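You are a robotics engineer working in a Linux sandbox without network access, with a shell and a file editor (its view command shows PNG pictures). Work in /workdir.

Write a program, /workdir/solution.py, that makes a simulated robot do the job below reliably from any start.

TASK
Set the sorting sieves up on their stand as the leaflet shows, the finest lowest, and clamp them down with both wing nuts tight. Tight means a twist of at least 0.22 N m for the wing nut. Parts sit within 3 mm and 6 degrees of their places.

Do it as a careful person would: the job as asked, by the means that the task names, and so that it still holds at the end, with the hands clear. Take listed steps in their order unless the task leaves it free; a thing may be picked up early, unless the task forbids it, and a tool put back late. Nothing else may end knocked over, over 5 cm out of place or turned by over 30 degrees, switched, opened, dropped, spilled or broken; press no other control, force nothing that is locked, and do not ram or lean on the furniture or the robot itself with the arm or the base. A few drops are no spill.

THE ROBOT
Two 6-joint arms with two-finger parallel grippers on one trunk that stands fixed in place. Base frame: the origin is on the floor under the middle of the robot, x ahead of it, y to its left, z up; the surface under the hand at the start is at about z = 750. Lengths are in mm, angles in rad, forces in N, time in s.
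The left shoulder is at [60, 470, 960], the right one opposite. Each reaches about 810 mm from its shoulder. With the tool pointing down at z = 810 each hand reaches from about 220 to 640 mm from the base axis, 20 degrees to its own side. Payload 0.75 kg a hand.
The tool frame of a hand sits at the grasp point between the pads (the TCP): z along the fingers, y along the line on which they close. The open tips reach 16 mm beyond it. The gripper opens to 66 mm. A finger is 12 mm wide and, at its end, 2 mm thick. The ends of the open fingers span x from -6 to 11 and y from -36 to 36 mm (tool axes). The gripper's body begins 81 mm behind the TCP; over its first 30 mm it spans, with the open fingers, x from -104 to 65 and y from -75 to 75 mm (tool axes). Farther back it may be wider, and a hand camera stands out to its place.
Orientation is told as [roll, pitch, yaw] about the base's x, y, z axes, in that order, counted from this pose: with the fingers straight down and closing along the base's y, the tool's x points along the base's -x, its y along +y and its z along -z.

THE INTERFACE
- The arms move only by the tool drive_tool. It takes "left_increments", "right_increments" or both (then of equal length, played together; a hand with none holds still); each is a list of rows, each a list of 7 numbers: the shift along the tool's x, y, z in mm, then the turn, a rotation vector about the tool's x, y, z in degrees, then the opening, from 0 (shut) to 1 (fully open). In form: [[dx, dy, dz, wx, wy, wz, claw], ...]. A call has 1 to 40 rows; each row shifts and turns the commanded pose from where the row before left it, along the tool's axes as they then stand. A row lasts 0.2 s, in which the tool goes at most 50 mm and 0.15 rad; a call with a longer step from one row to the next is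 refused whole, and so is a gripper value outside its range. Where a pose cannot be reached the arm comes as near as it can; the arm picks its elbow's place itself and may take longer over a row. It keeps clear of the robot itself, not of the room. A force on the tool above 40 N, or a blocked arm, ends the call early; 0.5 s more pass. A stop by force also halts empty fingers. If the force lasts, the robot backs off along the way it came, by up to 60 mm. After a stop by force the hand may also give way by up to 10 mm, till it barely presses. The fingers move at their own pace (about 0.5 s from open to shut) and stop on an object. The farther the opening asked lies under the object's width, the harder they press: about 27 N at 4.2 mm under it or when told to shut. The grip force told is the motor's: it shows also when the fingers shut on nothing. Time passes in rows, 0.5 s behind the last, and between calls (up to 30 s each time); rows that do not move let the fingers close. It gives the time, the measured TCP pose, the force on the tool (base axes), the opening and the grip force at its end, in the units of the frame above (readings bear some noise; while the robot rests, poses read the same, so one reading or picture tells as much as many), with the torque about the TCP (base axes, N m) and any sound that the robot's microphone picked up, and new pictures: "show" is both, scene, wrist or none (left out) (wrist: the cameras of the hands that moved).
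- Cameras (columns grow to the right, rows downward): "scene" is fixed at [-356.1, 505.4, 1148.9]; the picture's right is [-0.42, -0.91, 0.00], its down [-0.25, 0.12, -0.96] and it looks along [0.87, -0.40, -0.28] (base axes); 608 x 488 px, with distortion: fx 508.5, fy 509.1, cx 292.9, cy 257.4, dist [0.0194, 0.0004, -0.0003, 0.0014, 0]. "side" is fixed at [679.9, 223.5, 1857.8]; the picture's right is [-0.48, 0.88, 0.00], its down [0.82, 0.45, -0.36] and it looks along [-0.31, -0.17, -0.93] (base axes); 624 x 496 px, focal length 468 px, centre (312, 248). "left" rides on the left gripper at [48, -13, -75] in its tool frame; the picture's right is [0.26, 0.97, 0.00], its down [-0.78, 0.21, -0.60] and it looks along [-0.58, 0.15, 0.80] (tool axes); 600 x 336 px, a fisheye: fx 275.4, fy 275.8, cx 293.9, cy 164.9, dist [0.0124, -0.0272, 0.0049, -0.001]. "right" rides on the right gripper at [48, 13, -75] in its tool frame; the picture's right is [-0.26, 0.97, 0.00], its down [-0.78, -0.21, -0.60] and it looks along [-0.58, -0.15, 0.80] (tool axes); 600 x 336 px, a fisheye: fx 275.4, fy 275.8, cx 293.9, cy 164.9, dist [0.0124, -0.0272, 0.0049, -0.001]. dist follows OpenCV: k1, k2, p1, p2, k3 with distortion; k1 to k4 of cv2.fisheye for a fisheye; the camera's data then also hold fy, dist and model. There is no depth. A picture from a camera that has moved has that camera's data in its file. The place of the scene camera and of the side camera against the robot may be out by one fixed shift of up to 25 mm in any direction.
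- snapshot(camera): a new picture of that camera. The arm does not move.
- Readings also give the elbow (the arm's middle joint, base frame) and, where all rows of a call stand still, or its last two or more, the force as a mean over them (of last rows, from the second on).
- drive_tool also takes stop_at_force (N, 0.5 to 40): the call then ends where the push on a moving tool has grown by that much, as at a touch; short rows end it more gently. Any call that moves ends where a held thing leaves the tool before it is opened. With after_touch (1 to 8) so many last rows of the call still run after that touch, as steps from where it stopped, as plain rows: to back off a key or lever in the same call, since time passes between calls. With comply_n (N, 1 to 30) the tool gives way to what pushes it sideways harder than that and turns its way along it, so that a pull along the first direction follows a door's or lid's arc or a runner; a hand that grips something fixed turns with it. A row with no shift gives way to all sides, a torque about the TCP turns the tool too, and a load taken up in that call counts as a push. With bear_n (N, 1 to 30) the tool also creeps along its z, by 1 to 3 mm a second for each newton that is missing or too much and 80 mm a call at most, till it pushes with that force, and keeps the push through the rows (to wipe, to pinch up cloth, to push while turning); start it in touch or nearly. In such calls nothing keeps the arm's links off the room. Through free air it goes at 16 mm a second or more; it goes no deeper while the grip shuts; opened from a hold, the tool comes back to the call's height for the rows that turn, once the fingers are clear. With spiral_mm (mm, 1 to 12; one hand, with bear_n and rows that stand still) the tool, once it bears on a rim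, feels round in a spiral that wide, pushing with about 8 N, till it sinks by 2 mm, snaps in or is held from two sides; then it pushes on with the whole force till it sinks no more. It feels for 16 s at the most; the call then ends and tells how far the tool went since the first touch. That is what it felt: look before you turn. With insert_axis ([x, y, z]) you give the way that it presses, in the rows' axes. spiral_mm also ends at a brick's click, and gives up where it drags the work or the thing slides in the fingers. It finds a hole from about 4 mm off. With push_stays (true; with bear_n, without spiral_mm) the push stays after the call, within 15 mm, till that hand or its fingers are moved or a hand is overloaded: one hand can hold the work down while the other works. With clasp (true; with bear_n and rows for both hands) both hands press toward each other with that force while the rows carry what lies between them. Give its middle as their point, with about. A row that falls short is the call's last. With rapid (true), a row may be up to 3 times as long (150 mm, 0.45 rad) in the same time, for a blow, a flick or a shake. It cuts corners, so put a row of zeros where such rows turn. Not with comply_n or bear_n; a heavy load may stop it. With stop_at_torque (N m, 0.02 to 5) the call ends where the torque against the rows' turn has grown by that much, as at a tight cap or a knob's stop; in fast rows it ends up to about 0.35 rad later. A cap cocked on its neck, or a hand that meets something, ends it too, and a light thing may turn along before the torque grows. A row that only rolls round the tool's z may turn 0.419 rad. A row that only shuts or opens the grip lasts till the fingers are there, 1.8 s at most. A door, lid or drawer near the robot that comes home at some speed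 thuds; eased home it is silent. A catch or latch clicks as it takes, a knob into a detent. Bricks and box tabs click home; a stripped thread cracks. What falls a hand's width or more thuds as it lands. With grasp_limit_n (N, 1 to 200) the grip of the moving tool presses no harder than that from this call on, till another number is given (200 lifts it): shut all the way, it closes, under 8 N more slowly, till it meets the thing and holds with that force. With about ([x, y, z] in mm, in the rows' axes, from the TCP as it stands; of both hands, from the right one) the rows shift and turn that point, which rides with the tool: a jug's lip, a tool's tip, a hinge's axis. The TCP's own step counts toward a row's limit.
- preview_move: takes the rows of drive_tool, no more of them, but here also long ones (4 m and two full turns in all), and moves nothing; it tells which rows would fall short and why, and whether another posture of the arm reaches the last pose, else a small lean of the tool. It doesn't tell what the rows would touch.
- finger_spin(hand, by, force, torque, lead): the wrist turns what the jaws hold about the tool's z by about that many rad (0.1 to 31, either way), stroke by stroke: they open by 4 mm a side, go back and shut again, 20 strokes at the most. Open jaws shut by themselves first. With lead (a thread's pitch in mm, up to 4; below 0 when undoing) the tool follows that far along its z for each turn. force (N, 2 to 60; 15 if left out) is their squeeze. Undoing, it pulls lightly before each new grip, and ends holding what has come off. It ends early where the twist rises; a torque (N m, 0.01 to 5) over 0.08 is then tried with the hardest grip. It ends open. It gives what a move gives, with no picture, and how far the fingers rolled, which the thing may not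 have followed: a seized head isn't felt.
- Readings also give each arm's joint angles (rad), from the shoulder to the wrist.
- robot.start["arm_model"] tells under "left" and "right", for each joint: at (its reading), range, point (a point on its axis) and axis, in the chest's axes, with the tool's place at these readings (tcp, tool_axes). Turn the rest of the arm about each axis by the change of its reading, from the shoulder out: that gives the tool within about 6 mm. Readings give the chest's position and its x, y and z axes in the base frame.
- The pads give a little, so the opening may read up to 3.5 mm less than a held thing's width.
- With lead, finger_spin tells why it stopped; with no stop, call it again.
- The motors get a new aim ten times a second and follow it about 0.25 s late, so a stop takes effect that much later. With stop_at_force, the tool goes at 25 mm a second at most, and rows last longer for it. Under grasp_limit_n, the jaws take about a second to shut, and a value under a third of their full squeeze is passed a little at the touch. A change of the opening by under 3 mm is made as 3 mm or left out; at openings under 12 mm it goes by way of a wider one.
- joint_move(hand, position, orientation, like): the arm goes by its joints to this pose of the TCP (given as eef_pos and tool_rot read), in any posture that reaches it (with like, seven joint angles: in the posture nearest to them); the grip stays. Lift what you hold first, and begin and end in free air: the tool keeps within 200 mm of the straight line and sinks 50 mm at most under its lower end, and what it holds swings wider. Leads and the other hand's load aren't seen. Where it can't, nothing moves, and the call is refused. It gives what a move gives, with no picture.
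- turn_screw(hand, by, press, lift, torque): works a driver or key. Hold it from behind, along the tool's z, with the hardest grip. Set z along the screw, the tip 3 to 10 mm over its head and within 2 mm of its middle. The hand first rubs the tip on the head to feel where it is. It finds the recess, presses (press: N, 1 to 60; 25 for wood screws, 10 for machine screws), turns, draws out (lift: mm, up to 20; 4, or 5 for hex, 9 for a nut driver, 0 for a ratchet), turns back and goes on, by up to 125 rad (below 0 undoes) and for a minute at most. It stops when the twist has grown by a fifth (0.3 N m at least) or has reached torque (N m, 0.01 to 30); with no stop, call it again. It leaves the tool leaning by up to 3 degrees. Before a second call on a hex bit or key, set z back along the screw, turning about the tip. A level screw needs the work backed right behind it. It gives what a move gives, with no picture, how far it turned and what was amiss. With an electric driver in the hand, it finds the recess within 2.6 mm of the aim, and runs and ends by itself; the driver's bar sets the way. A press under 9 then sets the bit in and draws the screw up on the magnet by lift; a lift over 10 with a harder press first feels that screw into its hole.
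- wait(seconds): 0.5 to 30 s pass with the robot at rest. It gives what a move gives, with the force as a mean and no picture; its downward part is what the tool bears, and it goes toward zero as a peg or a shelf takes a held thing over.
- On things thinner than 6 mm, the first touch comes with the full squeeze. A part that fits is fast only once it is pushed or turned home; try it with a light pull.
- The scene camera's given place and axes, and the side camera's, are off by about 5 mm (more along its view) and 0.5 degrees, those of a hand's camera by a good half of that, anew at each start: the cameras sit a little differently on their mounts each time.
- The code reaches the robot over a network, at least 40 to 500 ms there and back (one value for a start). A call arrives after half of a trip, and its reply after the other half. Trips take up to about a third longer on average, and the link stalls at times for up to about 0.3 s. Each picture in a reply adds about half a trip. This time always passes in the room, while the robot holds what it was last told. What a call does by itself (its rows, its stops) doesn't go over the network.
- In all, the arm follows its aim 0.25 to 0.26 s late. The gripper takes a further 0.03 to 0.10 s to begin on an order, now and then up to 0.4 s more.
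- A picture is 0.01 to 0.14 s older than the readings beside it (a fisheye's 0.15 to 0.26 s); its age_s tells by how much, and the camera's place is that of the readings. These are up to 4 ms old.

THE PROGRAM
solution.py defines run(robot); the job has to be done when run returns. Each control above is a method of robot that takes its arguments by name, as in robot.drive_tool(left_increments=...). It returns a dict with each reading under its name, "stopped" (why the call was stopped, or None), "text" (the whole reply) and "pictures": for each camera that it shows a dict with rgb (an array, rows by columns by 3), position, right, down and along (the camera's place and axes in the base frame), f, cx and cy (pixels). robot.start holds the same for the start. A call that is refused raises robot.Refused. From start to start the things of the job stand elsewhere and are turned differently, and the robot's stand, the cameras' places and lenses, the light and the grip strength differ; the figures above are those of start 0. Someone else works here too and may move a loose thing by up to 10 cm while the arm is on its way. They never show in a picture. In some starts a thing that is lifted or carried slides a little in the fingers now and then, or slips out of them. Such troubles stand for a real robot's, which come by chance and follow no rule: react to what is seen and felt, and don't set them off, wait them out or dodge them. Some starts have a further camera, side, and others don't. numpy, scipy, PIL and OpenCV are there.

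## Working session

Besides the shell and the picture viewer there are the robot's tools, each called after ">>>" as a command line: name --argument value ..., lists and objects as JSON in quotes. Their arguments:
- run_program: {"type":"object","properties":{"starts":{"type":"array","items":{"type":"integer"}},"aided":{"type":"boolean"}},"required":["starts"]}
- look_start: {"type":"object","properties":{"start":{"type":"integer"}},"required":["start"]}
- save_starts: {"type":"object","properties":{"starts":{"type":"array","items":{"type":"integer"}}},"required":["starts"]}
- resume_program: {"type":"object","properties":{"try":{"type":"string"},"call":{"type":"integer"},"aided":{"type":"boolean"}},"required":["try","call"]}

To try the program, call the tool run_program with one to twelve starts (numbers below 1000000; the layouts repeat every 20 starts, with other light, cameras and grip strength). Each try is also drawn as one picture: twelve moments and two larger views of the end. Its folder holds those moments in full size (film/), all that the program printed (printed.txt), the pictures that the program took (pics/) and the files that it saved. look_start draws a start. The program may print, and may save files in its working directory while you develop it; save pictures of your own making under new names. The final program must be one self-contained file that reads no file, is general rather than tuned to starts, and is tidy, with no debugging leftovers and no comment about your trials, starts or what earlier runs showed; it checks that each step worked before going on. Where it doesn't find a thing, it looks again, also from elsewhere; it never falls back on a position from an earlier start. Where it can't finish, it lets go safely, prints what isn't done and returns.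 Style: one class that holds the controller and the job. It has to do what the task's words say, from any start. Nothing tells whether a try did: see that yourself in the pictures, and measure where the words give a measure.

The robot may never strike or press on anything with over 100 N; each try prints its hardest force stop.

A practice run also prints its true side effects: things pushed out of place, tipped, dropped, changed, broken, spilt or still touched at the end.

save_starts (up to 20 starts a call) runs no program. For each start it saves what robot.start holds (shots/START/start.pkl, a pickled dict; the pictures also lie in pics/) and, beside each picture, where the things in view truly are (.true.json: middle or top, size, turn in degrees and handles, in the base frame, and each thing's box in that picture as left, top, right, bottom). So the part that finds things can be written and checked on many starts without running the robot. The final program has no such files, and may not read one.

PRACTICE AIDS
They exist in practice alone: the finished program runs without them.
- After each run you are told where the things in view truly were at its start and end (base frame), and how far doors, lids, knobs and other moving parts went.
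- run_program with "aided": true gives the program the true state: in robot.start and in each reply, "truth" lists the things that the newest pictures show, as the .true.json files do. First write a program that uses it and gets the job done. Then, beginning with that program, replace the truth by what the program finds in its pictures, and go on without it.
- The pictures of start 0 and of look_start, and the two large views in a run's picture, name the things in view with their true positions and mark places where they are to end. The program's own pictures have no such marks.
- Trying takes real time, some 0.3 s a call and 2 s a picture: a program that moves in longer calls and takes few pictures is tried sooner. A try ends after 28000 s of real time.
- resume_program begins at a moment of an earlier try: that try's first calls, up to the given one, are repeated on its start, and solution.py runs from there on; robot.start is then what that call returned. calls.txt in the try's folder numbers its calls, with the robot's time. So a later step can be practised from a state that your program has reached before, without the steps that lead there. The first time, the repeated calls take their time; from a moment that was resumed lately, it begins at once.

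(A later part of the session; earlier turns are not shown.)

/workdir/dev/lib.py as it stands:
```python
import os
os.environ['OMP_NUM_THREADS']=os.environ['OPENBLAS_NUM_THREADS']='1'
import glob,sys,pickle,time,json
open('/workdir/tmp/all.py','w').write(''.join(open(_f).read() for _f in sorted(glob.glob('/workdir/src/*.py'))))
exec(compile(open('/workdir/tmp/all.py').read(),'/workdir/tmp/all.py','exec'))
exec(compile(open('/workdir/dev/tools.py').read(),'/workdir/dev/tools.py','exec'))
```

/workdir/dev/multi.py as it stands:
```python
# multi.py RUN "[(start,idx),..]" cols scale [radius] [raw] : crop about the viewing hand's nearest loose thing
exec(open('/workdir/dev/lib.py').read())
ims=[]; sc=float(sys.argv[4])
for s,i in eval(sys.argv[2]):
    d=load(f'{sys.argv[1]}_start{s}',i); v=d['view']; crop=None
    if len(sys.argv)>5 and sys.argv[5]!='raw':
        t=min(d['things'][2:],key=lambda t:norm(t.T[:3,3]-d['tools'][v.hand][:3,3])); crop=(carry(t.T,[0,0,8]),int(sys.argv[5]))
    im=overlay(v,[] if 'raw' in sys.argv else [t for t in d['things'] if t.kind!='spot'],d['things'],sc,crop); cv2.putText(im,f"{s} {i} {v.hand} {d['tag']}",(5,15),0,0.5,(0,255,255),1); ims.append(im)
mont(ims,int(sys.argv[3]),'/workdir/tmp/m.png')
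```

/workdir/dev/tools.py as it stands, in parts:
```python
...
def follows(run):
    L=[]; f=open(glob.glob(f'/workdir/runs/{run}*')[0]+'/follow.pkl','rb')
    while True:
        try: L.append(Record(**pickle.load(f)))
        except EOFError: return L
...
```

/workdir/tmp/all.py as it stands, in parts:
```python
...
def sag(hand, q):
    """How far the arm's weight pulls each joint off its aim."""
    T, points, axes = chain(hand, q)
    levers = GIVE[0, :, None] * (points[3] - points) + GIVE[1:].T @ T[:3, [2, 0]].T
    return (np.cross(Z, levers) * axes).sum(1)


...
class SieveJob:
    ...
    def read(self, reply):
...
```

View /workdir/tmp/m.png

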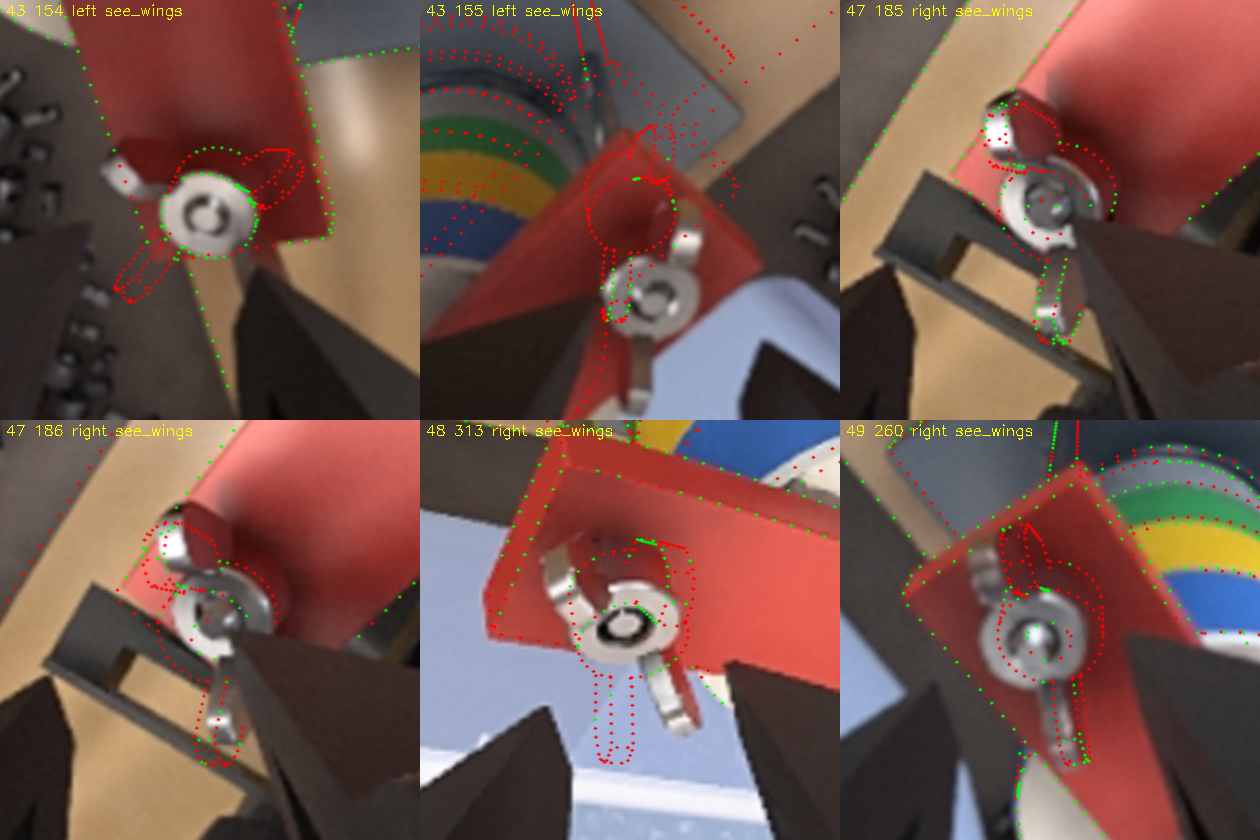

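```bash
cd /workdir; cat > dev/strokes.py <<'E'
import sys,re
for s in eval(sys.argv[2]):
    print('==',s); out=[]; cur=''; R=[]
    for l in open(f'/workdir/runs/{sys.argv[1]}_start{s}/printed.txt'):
        f=re.findall(r'-?\d+\.?\d*',l)
        if l.startswith('TURN'): out.append('\n'+l.strip()+':')
        if l.startswith('  pins 14'): cur='(%s %s %s)'%tuple('%.0f'%float(x) for x in f[1:4]); R=[]
        if l.startswith('  roll'): R.append((f[2][1:] if f[2][0]=='0' else f[2])+('!' if 'STOP' in l else ''))
        if l.startswith('  WINGS'):
            err=(float(f[5])-float(f[9])+90)%180-90 if len(f)>14 else 0
            out.append((f"{cur}{'/'.join(R)}>{f[1]}={f[2]}" if R else f"x{cur}"+(f">{f[1]}" if abs(float(f[1]))>5 else ''))+(f' ERR{err:.0f}' if abs(err)>6 else '')); cur=''; R=[]
    print(' '.join(out))
E
python3 dev/strokes.py 033 "[47,48,49]" | uniq | cut -c1-1100
```

```text
== 47

TURN 1 right lean 26.0: x (1 -0 11).10>153=0.43 (1 -0 11).10>126=0.78 ERR-7 (-1 -1 12).22>86=1.02 (0 -0 14).14>115=1.34 (0 0 12).06>148=1.75 ERR-7 (-1 -0 13).13>70=1.94 (-1 -1 9).14>123=2.28 (-2 -1 12).15>72=2.48 (-1 -0 13).16>115=2.81 (-1 0 15).07>21=2.87 (-0 -0 12).08>149=3.28 x(-2 -1 10) (-1 0 13).16>62=3.45 x(0 0 19) x(0 0 20) x(0 1 20) (-1 -0 10).21>130=3.82 (-1 -0 13).13>84=4.05 (-0 -0 11).15>158=4.49 ERR-41 (-1 0 16).06>153=4.91 x(-0 2 20) (-0 0 15).18>121=5.24 (-0 -1 12).20>87=5.49 x(0 1 21) x(1 0 21) x(0 0 21) x(1 -0 21) x(0 0 21) x(-0 -0 20) 
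TURN 1 right lean 26.0: x 
TURN 1 right lean 26.0: x(2 1 19) (1 1 16).12>126=5.84 ERR-18 
TURN -1 right lean 6.0: 
TURN -1 right lean 7.0: x (1 -0 15).13>154=0.43 (2 1 15).15>141=0.82 (2 1 16).09>166=1.28 ERR-7 (1 1 16).12>103=1.57 ERR-7 
TURN -1 right lean 6.0: 
TURN -1 right lean 7.0: x(2 1 19) 
TURN -1 right lean 7.0: (0 -0 13).14>-24=1.50 (1 -0 12).12>159=1.94 (1 1 15).11>136=2.32 (-0 0 10).07>163=2.77 ERR-7
== 48

TURN 1 left lean 30.0: x (1 -0 17).18>55=0.16 x(2 -1 21) x(1 -1 18) x(-0 -2 18) (0 -0 17).07>142=0.54 x(1 -0 19) x(2 -0 20) (0 0 17).21>111=0.86 x(1 -1 21) x(0 -1 18) x(1 -1 20) x(1 -1 21) x(1 -0 18) x(1 -0 18) 
TURN 1 left lean 31.0: x x(1 -0 20) x(2 -1 20) x(1 -0 18) x(2 -0 21) x(2 -0 20) 
TURN 1 left lean 31.0: (0 1 16).23>-33=0.76 x(2 -2 20) x(1 -0 19) x(1 0 20) (1 0 16).26>86=1.00 (-1 1 14).14>44=1.12 (1 -0 15).06>154=1.55 (-0 1 14).07>51=1.69 x(1 -0 20) x(1 -0 20) (0 1 12).13>125=2.04 (-0 0 17).14>56=2.20 x(1 -1 20) x(0 -1 21) x(1 -1 21) (-0 0 12).21>115=2.51 (-0 1 13).07>67=2.70 x(1 -0 20) x(1 -0 20) x(0 -0 20) (-1 -0 14).12>115=3.02 (0 0 15).16>123=3.36 (-0 2 10).12>90=3.61 (0 0 14).07>138=3.99 (-1 2 9).20>38=4.10 x(0 -2 20) x(1 -1 20) x(-0 -0 19) x(0 -1 19) x(1 -0 21) x(1 -1 21) 
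TURN 1 left lean 31.0: x (1 -1 10).13>159=4.54 (1 0 13).18>112=4.86 x(2 -2 21) x(1 -0 21) (0 0 15).10>105=5.14 x(2 -1 20) x(1 -1 19) x(2 -2 19) x(1 -0 18) x(2 -1 19) x(2 -2 19) 
TURN 1 left lean 31.0: x x(2 -1 19) x(1 -0 18) x(2 -1 19) x(1 -0 18) x(2 -1 19) x(2 -1 19) 
TURN 1 left lean 31.0: x (1 0 12).16>135=5.51 x(2 -1 20) (0 -1 17).07>129=5.87 
TURN -1 right lean 23.0: x>-19 ERR23 x(2 1 19)>-158 x(1 1 18)>-27 ERR27 x(2 1 20)>-153 x(1 1 18) (-0 -0 14).14>158=-0.56 (-1 -0 14).17>114=-0.25 (-2 -1 12).10>63=-0.07 (-0 0 13).11>137=0.31 x(1 2 18) 
TURN -1 right lean 23.0: (-0 0 15).08>-42=0.19 (-1 0 12).12>124=0.54 x(2 2 19) x(0 1 17) x(1 1 18) (1 2 17).10>59=0.70 (0 1 15).06>38=0.81 (1 1 13).11>151=1.23 (-1 0 12).18>117=1.55 
TURN -1 right lean 23.0: (-0 0 15).24>-89=1.30 
TURN -1 right lean 23.0: (1 1 15).10>11=1.33 
TURN -1 right lean 23.0: (1 1 14).13>-46=1.21 ERR-10 
TURN -1 right lean 23.0:
== 49

TURN -1 right lean 6.0: x x(2 1 16) x(1 1 20) (0 -1 14).12>154=0.43 (0 -0 13).13>145=0.83 x(3 1 16) x(3 2 18) x(2 1 18) x(2 2 19) x(0 1 17) x(2 1 21) 
TURN -1 right lean 6.0: x x(1 2 18) (1 1 14).15>151=1.25 (-1 -0 13).14>119=1.58 (2 0 16).13>144=1.98 (1 -0 14).12>156=2.41 x(4 2 23) x(2 1 20) (2 1 17).14>142=2.81 x(3 2 21) x(2 1 21) x(1 1 17) x(1 -0 18) x(2 1 18) x(2 2 11) 
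TURN -1 right lean 6.0: x x(2 1 16) (1 1 15).12>99=3.08 x(2 1 19) (1 0 16).11>144=3.48 (2 0 16).13>155=3.91 (1 0 14).15>145=4.31 (0 -0 15).12>93=4.57 (-0 -1 13).15>136=4.95 (0 -1 13).08>149=5.36 x(1 1 18) (0 1 15).13>153=5.79 x(2 1 20) x(2 1 20) x(-0 0 18) x(1 1 19) x(2 2 21) x(2 2 20) 
TURN -1 right lean 6.0: x (1 0 14).05>18=5.84 
TURN 1 left lean 10.0: x (0 -0 12).11>158=0.43 (0 0 15).17>142=0.83 (0 1 12).09>160=1.27 (2 0 13).13>142=1.67 (0 1 13).09>108=1.97 (0 -0 14).12>150=2.39 x(2 -2 17) (0 0 15).08>153=2.81 (-0 0 14).13>148=3.22 (-1 1 13).13>100=3.50 (-0 1 12).09>145=3.90 (1 -0 13).14>159=4.34 (1 -0 14).10>142=4.74 (-1 2 13).17>95=5.00 (-0 1 14).11>143=5.40 (0 1 11).15>159=5.84 (2 -0 17).07/.09/.10/-0.05>5=5.86 (1 -0 16).07/.15/.14/.15/.13/.13/.12/.13/.12/.13/.19/.19/.21/.20/.23/.06!/-0.11>84=6.09 x(1 -0 17) (0 1 16).10/.25/.08!/-0.12>5=6.10 (1 0 14).33/.33/.39/.47/.49/.54/.55/.03!>34=6.20 
TURN -1 right lean 6.0: x (2 -0 14).21/.18/.07!/-0.07>9=5.86 (1 -0 13).07/.24/.19/.18/.17/.27/.26/.22/.28/.31/.25/.34/.25/.32/.35/.34/.33/.43/.46/.45/.44/.09!>116=6.19 ERR-7 
TURN -1 right lean 6.0: 
TURN -1 right lean 6.0: (-1 -2 12).38/.04!>0=6.19 
TURN -1 right lean 6.0: (1 1 14).30/.36/.40/.51/.52/.55/.02!>14=6.23 ERR7 
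TURN -1 right lean 6.0: (0 0 15).05/.10/.35/.58/.64/-0.02!>-157=5.79 ERR-7
```

```bash
cd /workdir; cat > tmp/f1.py <<'E'
exec(open('/workdir/dev/lib.py').read())
for s,a,b in ((49,396,420),(48,478,496),(43,446,460)):
    print('==',s)
    for f in follows(f'033_start{s}'):
        if a<=f.call<=b: print(f.call,f.who[:7],f.learn*'L' or '-','want',((f.path[-1]-f.q0)*1e3).round()[[1,3,4]].astype(int),'miss',((f.q-f.path[-1])*1e3).round()[:5].astype(int),'e',((f.q-f.aim-sag(f.hand,f.q))*1e3).round()[:5].astype(int),'q2 %.3f'%f.q[2],f.force.round().astype(int))
E
python3 tmp/f1.py; grep -m2 "was stopped" runs/033_start43/printed.txt | cut -c1-330
```

```text
== 49
396 pins_to L want [-37  -1   2] miss [ 0  1 -7  3  6] e [ 1 16 -5  0  2] q2 0.614 [ 7  6 -1]
398 pins_to L want [13 21 -2] miss [  0  13 -23   0   9] e [  0  -1 -21  -3  11] q2 0.601 [-11 -11  -3]
399 pins_to L want [-1  1  9] miss [ 0 -3 -5  0  0] e [ 1 12 -2 -3 -3] q2 0.596 [11 10  1]
401 pins_to L want [ 6 -3  7] miss [  0 -10   8  -1  -5] e [  1 -19  11   0  -8] q2 0.604 [0 1 2]
402 pins_to L want [35  0 -5] miss [ 0 -1  7 -1 -7] e [  0 -15   9   0  -4] q2 0.611 [-5 -4  0]
403 roll - want [  0 -25  -9] miss [ 0 -6  6  1 -2] e [ 1 -6  9  2 -6] q2 0.617 [8 9 3]
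404 pins_to L want [-35   2   4] miss [-1  0  4  3  2] e [ 0 13  7  0 -2] q2 0.621 [ 6  5 -1]
406 pins_to L want [12 19 13] miss [  0  11 -18   0  11] e [  1  -2 -15  -4   8] q2 0.588 [-13 -12  -4]
408 pins_to L want [29  1 -3] miss [ -1  -2  -2  -3 -11] e [  0 -11   0  -2  -6] q2 0.586 [-7 -6  0]
409 pins_to L want [-31   5  17] miss [ 0  6 -8  1  2] e [ 1 21 -5 -2  0] q2 0.578 [ 1  0 -4]
411 pins_to L want [33 -3 -1] miss [  0  -3  -6  -1 -11] e [  1 -11  -4   0  -6] q2 0.572 [2 3 2]
412 pins_to L want [-29   2  20] miss [ 0 -3  4  3 -2] e [ 1 12  6 -1 -4] q2 0.576 [ 7  6 -2]
414 pins_to L want [36 -2 -4] miss [  0   0 -13  -4   0] e [  1 -10 -10  -3   5] q2 0.562 [-11 -11  -2]
415 pins_to L want [-27   5  14] miss [  0   4 -13   3   7] e [  1  19 -10   0   5] q2 0.550 [ 5  4 -2]
417 pins_to L want [37 -4 -3] miss [  0  -4 -10  -2  -6] e [  1 -12  -8  -1  -1] q2 0.540 [2 2 3]
418 pins_to L want [-26   2  18] miss [ 0 -3 -5  2 -3] e [ 1 12 -2 -2 -4] q2 0.535 [13 13  2]
419 pins_to L want [11 -1  6] miss [  0   7 -21  -2  12] e [  1  -1 -19  -1  11] q2 0.513 [-11 -10  -2]
== 48
478 pins_to L want [-21  -3  11] miss [ 0  5 -5 -2  2] e [ 0 16 -7  1  2] q2 0.728 [ 12 -13   0]
480 pins_to L want [1 8 0] miss [ 0 -2  0  3 -8] e [  0 -12  -2   2  -2] q2 0.728 [ 3 -3  2]
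481 pins_to L want [ 2 -1  9] miss [ 0 -1  2 -3  3] e [  0 -12   0   1   2] q2 0.731 [-6  6 -1]
482 pins_to L want [26  2 -9] miss [ 0 -7  2 -2 -5] e [  0 -19   0  -3   1] q2 0.733 [ 1 -2  4]
483 pins_to L want [-24   2   8] miss [ 0  4 -2 -4  0] e [ 0 15 -5  0 -1] q2 0.730 [11 -9  0]
485 pins_to L want [27 -5 -1] miss [ 0 -7 -2  1 -5] e [  0 -19  -4   0   0] q2 0.728 [ 4 -3  5]
486 pins_to L want [-22  -1  11] miss [ 0  8 -7 -4  5] e [ 0 19 -9 -1  4] q2 0.721 [ 10 -10   0]
488 pins_to L want [ 1 10 -8] miss [  0   5 -10  -1  10] e [  0  -6 -12  -2  15] q2 0.711 [-14  12  -3]
489 pins_to L want [25  0 -5] miss [ 0 -9 -1  0 -6] e [  0 -18  -4  -2   2] q2 0.710 [ 0 -2  6]
490 pins_to L want [-21   0  12] miss [  0  10 -10  -9  14] e [  0  21 -12  -6  15] q2 0.700 [ 2 -3 -3]
491 pins_to L want [-1  7 -5] miss [ 0 -1  3 -4 -1] e [ 0 11  0 -6  7] q2 0.702 [ 4 -5 -2]
493 pins_to L want [-2 -3 11] miss [ 0  0  2 -2 -3] e [ 0 11  0  1 -2] q2 0.704 [ 6 -5 -3]
494 pins_to L want [25  1 -3] miss [ 0  0 -8  2  2] e [  0 -10 -10   0   8] q2 0.696 [-3  2  1]
495 pins_to L want [-26  -5  11] miss [-1  6 -4 -4  9] e [-1 17 -6 -2  9] q2 0.692 [ 6 -5 -3]
496 pins_to L want [ 0  7 -6] miss [ 0  0 -1  6 -5] e [ 0 10 -3  4  1] q2 0.691 [ 16 -14   1]
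== 43
447 pins_to L want [22 36 -1] miss [  1  10 -33  -4   9] e [  1  -4 -27  -8  14] q2 0.403 [0 0 3]
448 pins_to L want [ 7  1 12] miss [ 0 -1 -9  3 -4] e [  0 -10  -4  -2  -2] q2 0.394 [-2  2  1]
449 pins_to L want [ 5 -2  9] miss [ 0 -4 -2  1 -7] e [  0 -14   3   1  -6] q2 0.391 [-4  4  0]
452 pins_to L want [ -6 -16 -13] miss [  0   2 -21   1   6] e [  0  18 -17   2  12] q2 0.390 [ 11 -10   1]
453 pins_to L want [ 9 -1  7] miss [  0   4 -16   1   7] e [  0  -8 -11   2   7] q2 0.374 [-10   9  -2]
454 pins_to L want [33 -1 -1] miss [   0   52 -113    4   54] e [   0   42 -108    1   62] q2 0.261 [-1  1  2]
455 pins_to L want [-29  -3  15] miss [ -1 -20 -15   0  10] e [-1 -3 -9  1 11] q2 0.246 [-4  3  0]
457 clear_h - want [0 0 0] miss [ 0  0 -1  5  0] e [ 1 -3 -2  6  3] q2 1.249 [ 1  3 -1]
458 glide L want [-114   34   49] miss [-2  7  0  4  1] e [-7 14 -8  2  0] q2 1.311 [ 7 10 -4]
Setback: the left arm was stopped: stopped in row 8 (left hand): the force on the tool passed its limit at 40 N (the readings are from after the stop); the commanded pose is now the measured one.
Setback: the left arm was stopped: stopped in row 6 (left hand): the force on the tool passed its limit at 40 N (the readings are from after the stop); the commanded pose is now the measured one.
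```

```bash
cd /workdir
cat runs/033_start*/printed.txt | grep "  stopped:" | sed 's/row [0-9]*//; s/left\|right hand/h/' | cut -c1-90 | sort | uniq -c; for s in 42 45 46 50 51; do python3 dev/strokes.py 033 "[$s]" | sed 's/x([^)]*)/x/g' | awk '{n=gsub(/x/,"x"); printf "%s %s x%d ...%s\n",$2,$5,n,substr($0,length($0)-75)}' | tail -n +3; done; grep -A60 "STEP install \['clamp yoke" runs/033_start40/printed.txt | grep -v look# | cut -c1-150 | head -24
```

```text
     11   stopped: stopped in  (h hand): the held thing left the tool; the commanded pose is now t
     28   stopped: stopped in  (h): the held thing left the tool; the commanded pose is now the me
      1   stopped: stopped in  (h): the torque grew by the amount asked; the commanded pose is now
1 13.0: x3 ...11>93=4.84 (-1 0 11).13>134=5.21 (-0 0 12).12>151=5.63 (2 -1 15).07>89=5.88 
-1 6.0: x1 ...!>113=6.18 (-1 -1 11).23/.22/.24/.31/.21/.43/.45/.50/.57/.61/-0.02!>46=6.31 
1 12.0: x5 ....91 x (0 -1 16).28/.32/.27/.25/.33/.38/.40/.42/.51/.43/.58/.52/.01!>60=6.07 
-1 6.0: x1 ...TURN -1 right lean 6.0: x (0 0 12).25/.69/.93/-0.05!>6=6.32
-1 6.0: x1 ...3>149=4.92 (0 -1 13).17>91=5.17 (1 -0 15).18>147=5.58 (1 -0 14).16>100=5.86 
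1 17.0: x2 ...27/.23/.05!>0=6.12 (1 0 13).23/-0.00!>-0=6.12 (0 1 15).15/.19/-0.04!>1=6.12 
1 16.0: x1 ...TURN 1 right lean 16.0: x (1 0 13).33/.52/.62/.40/.65/.69/.15!>23=6.18 
-1 6.0: x1 ... (0 -0 14).09/.09/.26/.10/.07/.10/.32/.37/.33/.43/.43/.52/.51/-0.08>61=6.03 
1 16.0: x1 ...TURN 1 right lean 16.0: x (2 -0 16).25/.52/.82/1.02/.06!>9=6.20
1 26.0: x14 ...11>159=2.99 x x x x x (1 1 16).08>91=3.25 (-1 -0 12).21>54=3.40 x x x x x x 
1 26.0: x11 ... 1 17).14>117=4.82 x (0 0 14).18>100=5.08 (1 -1 15).11>155=5.52 x x x x x x 
1 26.0: x1 ...TURN 1 right lean 26.0: x (1 0 17).23>86=5.76 (1 0 16).13>40=5.87 
-1 7.0: x3 ....15 (-1 0 14).10/.20/.68/.21/.71/.10!>14=6.19 (-0 -1 12).68/.76/.10!>9=6.21 
1 26.0: x2 ...0: x x (1 1 16).14/.39/.34/.32/.39/.34/.41/.42/.48/.46/.52/.52/.05!>55=6.03 
-1 6.0: x2 ...TURN -1 right lean 6.0: x x (-0 -0 12)1.06/1.18/-0.08>8=6.24
1 11.0: x2 ...52=4.74 x (0 -0 14).17>115=5.06 (-1 1 11).11>155=5.49 (1 -1 14).12>130=5.85 
-1 22.0: x9 .../.28/.34/.25/.41/.44/.35/.09!/-0.14>73=6.11 (1 1 16).35/.57/.56/.13!>9=6.13 
1 11.0: x1 ...1 0 13).15/.20/.21/.25/.29/.32/.31/.36/.34/.39/.43/.48/.54/.56/.10!>67=6.05 
-1 21.0: x1 ...TURN -1 right lean 21.0: x (1 0 13).19/.40/.78/.88/-0.04!>8=6.15
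-1 6.0: x1 ...>98=4.68 (-0 -2 9).11>160=5.12 (-0 -0 13).11>144=5.52 (0 -1 13).13>122=5.86 
1 11.0: x4 ...8!>3=6.17 (1 1 13).50/.64/.35/-0.02!>6=6.18 (1 0 13).27/.55/.61/.08!>4=6.20 
-1 6.0: x1 ... x (0 0 15).12/.25/.27/.34/.32/.36/.38/.41/.39/.43/.44/.50/.49/.09!>57=6.02 
1 11.0: x1 ...TURN 1 left lean 11.0: x (1 -0 14).11/.33/.69/1.09/-0.06!>3=6.21
STEP install ['clamp yoke'] t367
PICK clamp yoke right eff 1.53 lean 20.099999999999994 20.0 to [480. -18. 894.] 0.0
  confirm [ 0.1 -0.8  0.2 -1.6  0.4 -0.4] 1.00/95 [([360, -20, 764], -90, 0, [759, 769])]
  confirm [ 0.3  0.   0.1 -1.6  0.3  0.3] 0.99/92 [([360, -20, 764], -90, 0, [759, 769])]
  steer 0 [ 0.5  0.9  0.1 21.9 -3.1  0. ] [-3. -3.  3.]
  fingers (0,) 31.2 33.1
  picked [([360, -21, 794], -90, 1, [787, 800])]
  refit measure [  0.5   1.5  -0.7   0.4 -13.2   8. ] 0.82/231 [479.8 -16.3 929.2] 0.6 [([476, -18, 935], -91, 0, [930, 940])]
  refit measure [-0.1  0.3  0.3  7.1 12.3  0.5] 0.88/220 [479.3 -17.7 921.2] 0.6 [([476, -20, 927], -91, 1, [921, 932])]
  steer 26.0 [-0.1  0.2 26.3  2.   6.8  3.2] [0. 1. 1.]
  steer 20.0 [ 0.   0.8 22.8  2.1  8.7  1.8] [-4. -3.  2.]
  steer 29.5 [-0.3 -1.3 25.  -3.8 11.9 -4. ] [ 5.  4. -4.]
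  steer 26.0 [-0.6  1.  26.5  6.   6.6  7.2] [-4. -2.  1.]
  steer 20.0 [ 1.1  0.7 22.7  3.9  4.9  0.4] [-2. -2.  2.]
  steer 29.5 [-1.4 -1.3 25.5 -2.7 13.8 -3.3] [-0.  0. -5.]
  refit measure [ 0.1 -0.   0.3  3.8 11.8 -2. ] 0.92/211 [478.5 -19.6 919.3] 1.5 [([475, -21, 925], -92, 1, [920, 930])]
  steer 26.0 [ 1.   0.6 25.6  9.5 11.9  3.7] [-10.  -8.  -2.]
  steer 20.0 [ 0.6  0.8 22.6 11.8 19.3  3.5] [2. 3. 4.]
  steer 29.5 [-0.8 -0.8 27.   8.  23.3 -3. ] [ 5.  4. -4.]
  steer 26.0 [ 1.5  0.3 28.6 18.3  6.9  3.8] [3. 2. 2.]
  steer 20.0 [-0.1  1.  22.8 16.8 18.1  4. ] [2. 1. 4.]
  steer 29.5 [-0.2 -1.2 30.8 16.5 11.7 -3.3] [14. 11. -1.]
  refit measure [  0.2   0.   -0.2  -3.6 -14.8  -1.7] 0.90/210 [479.8 -19.5 924.1] 0.8 [([476, -21, 930], -92, 1, [924, 936])]
  steer 26.0 [-0.7 -0.6 23.2 11.1 -0.3  0.9] [-9. -8. -2.]
```

```bash
cd /workdir; grep -h SOUND runs/033_start*/printed.txt | sort | uniq -c | head; cat > dev/tries.py <<'E'
import sys,glob,re
for d in sorted(glob.glob(f'/workdir/runs/{sys.argv[1]}_start*'),key=lambda d:int(d.split('start')[-1])):
    out=[]; n=0; lean=''
    for l in open(d+'/printed.txt'):
        if l.startswith('PICK'): n=0; m=re.search(r'eff (\S+) lean (\S+) (\S+)',l); lean='%.0f'%float(m[3]); eff=float(m[1])
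        if re.match(r'  steer (7.1|8.8|26.0|9.8) ',l): n+=1
        if l.startswith('SETDOWN'): out.append('r')
        if l.startswith('ACCEPT') or 'does not go' in l: out.append(f"{l.split()[1][:4] if l[0]=='A' else 'FAIL'}:{n}({lean},{eff:.1f})")
    print(d.split('start')[-1],' '.join(out))
E
python3 dev/tries.py 033; grep -m1 STOCK runs/033_start40/printed.txt | sed 's/.*board/board/'; grep -m1 "  stand" runs/033_start40/printed.txt; grep -A60 "STEP install \['clamp yoke" runs/033_start40/printed.txt | grep  look# | cut -c1-60 | sed -n '3,8p'; for s in 40 44 46 48; do grep -B3 -A11 "Setback.*held thing" runs/033_start$s/printed.txt | grep "PICK\|spots\|yoke\|picked" | head -2| cut -c1-200; done
```

```text
40 catc:2(30,1.1) fine:1(40,1.2) medi:1(20,0.5) coar:5(30,0.7) siev:2(30,0.9) FAIL:10(20,1.5)
41 
42 catc:1(30,1.1) fine:1(40,1.1) medi:2(30,0.7) coar:1(30,0.7) siev:1(30,0.9) clam:1(20,1.6) r wing:4(20,0.4) r r wing:4(30,0.9)
43 catc:3(40,1.5) fine:3(30,1.2) medi:1(30,1.0) coar:1(20,0.7) siev:1(30,0.8) clam:1(30,1.6) r wing:2(30,0.8) r wing:3(20,0.7)
44 catc:1(50,2.1) fine:1(40,1.3) medi:1(40,1.4) coar:2(30,0.9) siev:1(40,1.1) clam:3(40,2.3) r wing:2(40,1.1)
45 catc:3(0,0.7) fine:1(20,1.1) medi:1(10,0.4) coar:1(30,1.0) siev:1(40,1.1) clam:1(20,1.5) r wing:1(50,1.4) r wing:1(20,0.5)
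46 catc:1(30,1.1) fine:1(40,1.2) medi:1(20,0.5) coar:1(40,1.3) siev:1(40,1.4) clam:1(30,1.5) r wing:1(20,0.5) r wing:2(30,0.8)
47 catc:1(30,1.1) fine:1(30,1.2) medi:2(20,0.5) coar:1(40,1.2) siev:2(40,1.4) clam:2(30,1.6) r r wing:4(20,0.5) r wing:6(30,0.8)
48 catc:1(40,1.7) fine:1(40,1.8) medi:1(30,1.0) coar:2(40,1.2) siev:1(40,1.4) clam:1(40,2.2) wing:2(30,0.8) r wing:8(50,1.5)
49 catc:2(30,1.1) fine:1(30,1.2) medi:1(20,0.6) coar:3(20,0.6) siev:4(30,0.8) clam:1(20,1.6) r wing:2(30,0.7) r wing:1(20,0.5)
50 catc:4(40,1.6) fine:2(30,1.2) medi:1(30,1.1) coar:1(20,0.6) siev:6(30,0.9) clam:1(30,1.6) r wing:3(30,0.7) r r wing:2(20,0.6)
51 catc:1(30,1.1) fine:2(40,1.1) medi:4(10,0.5) coar:2(20,0.7) siev:2(30,0.9) clam:1(20,1.5) r wing:1(20,0.7) r wing:9(20,0.5)
board [427.3 -19. ] [([425, -20, 754], -90, 0, [750, 759])]
    stand [477.8 -19.1 759. ] 0.0 0.84/2749 [([475, -20, 838], -90, 0, [759, 917])]
   look#84 c212 t382 right confirm 0.52/109 [-0.   0.1 -0.2 
   look#85 c218 t391 left measure 0.58/545 [ 0.1  0.  -0.  -
   look#86 c219 t391 right measure 0.67/102 [ 0.3  0.6 -0.6 
   look#87 c221 t393 left measure 0.58/538 [ 0.1 -0.  -0.  -
   look#88 c222 t393 right measure 0.71/102 [ 0.1  0.3 -0.1 
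   look#89 c229 t406 left measure 0.59/540 [ 0.1  0.   0.  -
  picked [([359, -25, 788], -91, 2, [781, 795])]
    spots [array([ 407., -165.]), array([377., -47.]), array([ 483., -137.]), array([ 337., -311.])] [([476, -139, 766], -55, 90, [754, 779]), ([335, -308, 766], -174, 90, [754, 779])]
  picked [([458, 30, 794], -91, 1, [788, 800])]
    clamp yoke [473.9  44.8 758.6] 0.1 0.79/1221 [([472, 44, 764], -91, 0, [759, 769])]
  picked [([381, -321, 797], -113, 89, [784, 810])]
    spots [array([ 381., -276.]), array([ 311., -542.]), array([ 309., -406.]), array([ 391., -252.])] [([525, -128, 919], -59, 0, [910, 928]), ([383, -265, 766], 60, 123, [754, 777])]
  picked [([512, -279, 792], -80, 89, [780, 805])]
    spots [array([ 490., -231.]), array([ 442., -309.]), array([348., 487.]), array([352., -27.])] [([491, -228, 768], 32, 0, [759, 778]), ([440, -298, 766], -81, 90, [754, 779])]
```

```bash
cd /workdir; for s in 40 42 50 51; do echo $s $(grep "look#.*accept\|ACCEPT" runs/033_start$s/printed.txt | awk '/look/{printf "%s ",$6} /ACCEPT/{printf "| "}'); done; grep ACCEPT runs/033_start40/printed.txt | cut -c1-100; grep "    stand\|STOCK" runs/033_start40/printed.txt | head -6 | sed 's/ t[0-9]* .*board/ board/'; python3 dev/multi.py 033 "[(40,85),(40,86)]" 2 2.6 125
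```

```text
40 0.80/355 0.82/228 | 0.78/408 0.81/210 | 0.75/434 0.75/273 | 0.72/430 0.70/168 | 0.65/449 0.47/229 |
42 0.87/356 0.83/249 | 0.65/422 0.94/231 | 0.74/410 0.92/305 | 0.77/483 0.75/165 | 0.71/309 0.93/187 | 0.77/534 0.79/200 | 0.77/430 0.83/369 | 0.75/699 0.89/143 |
50 0.78/386 0.83/216 | 0.65/327 0.83/219 | 0.70/435 0.72/260 | 0.73/414 0.86/123 | 0.71/276 0.90/213 | 0.67/316 0.69/278 | 0.74/399 0.81/254 | 0.83/390 0.78/350 |
51 0.82/363 0.80/198 | 0.58/420 0.93/206 | 0.75/392 0.93/81 | 0.69/371 0.81/89 | 0.72/407 0.81/240 | 0.70/367 0.85/190 | 0.82/442 0.76/326 | 0.72/486 0.75/329 |
ACCEPT catch pan [ 1.23  0.19 -0.  ] [([476, -20, 789], -47, 0, [771, 806])]
ACCEPT fine sieve [-0.19 -0.73  0.  ] [([475, -21, 817], 159, 0, [799, 834])]
ACCEPT medium sieve [1.61 1.03 0.  ] [([477, -19, 845], 56, 0, [827, 862])]
ACCEPT coarse sieve [ 0.34 -0.24 -0.  ] [([475, -20, 873], 94, 0, [855, 890])]
ACCEPT sieve lid [ 1.44 -0.45  0.  ] [([478, -21, 899], -93, 0, [883, 914])]
STOCK #1-10 c26 board [427.3 -19. ] [([425, -20, 754], -90, 0, [750, 759])]
    stand [477.8 -19.1 759. ] 0.0 0.84/2749 [([475, -20, 838], -90, 0, [759, 917])]
STOCK #46-55 c134 board [427.3 -19. ] [([425, -20, 754], -90, 0, [750, 759])]
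    stand [478.8 -18.9 759. ] 0.0 0.81/3058 [([475, -20, 838], -90, 0, [759, 917])]
STOCK #103-112 c295 board [427.3 -19. ] [([425, -20, 754], -90, 0, [750, 759])]
    stand [479.  -19.7 759. ] 0.0 0.73/4455 [([476, -21, 838], -91, 0, [759, 917])]
```

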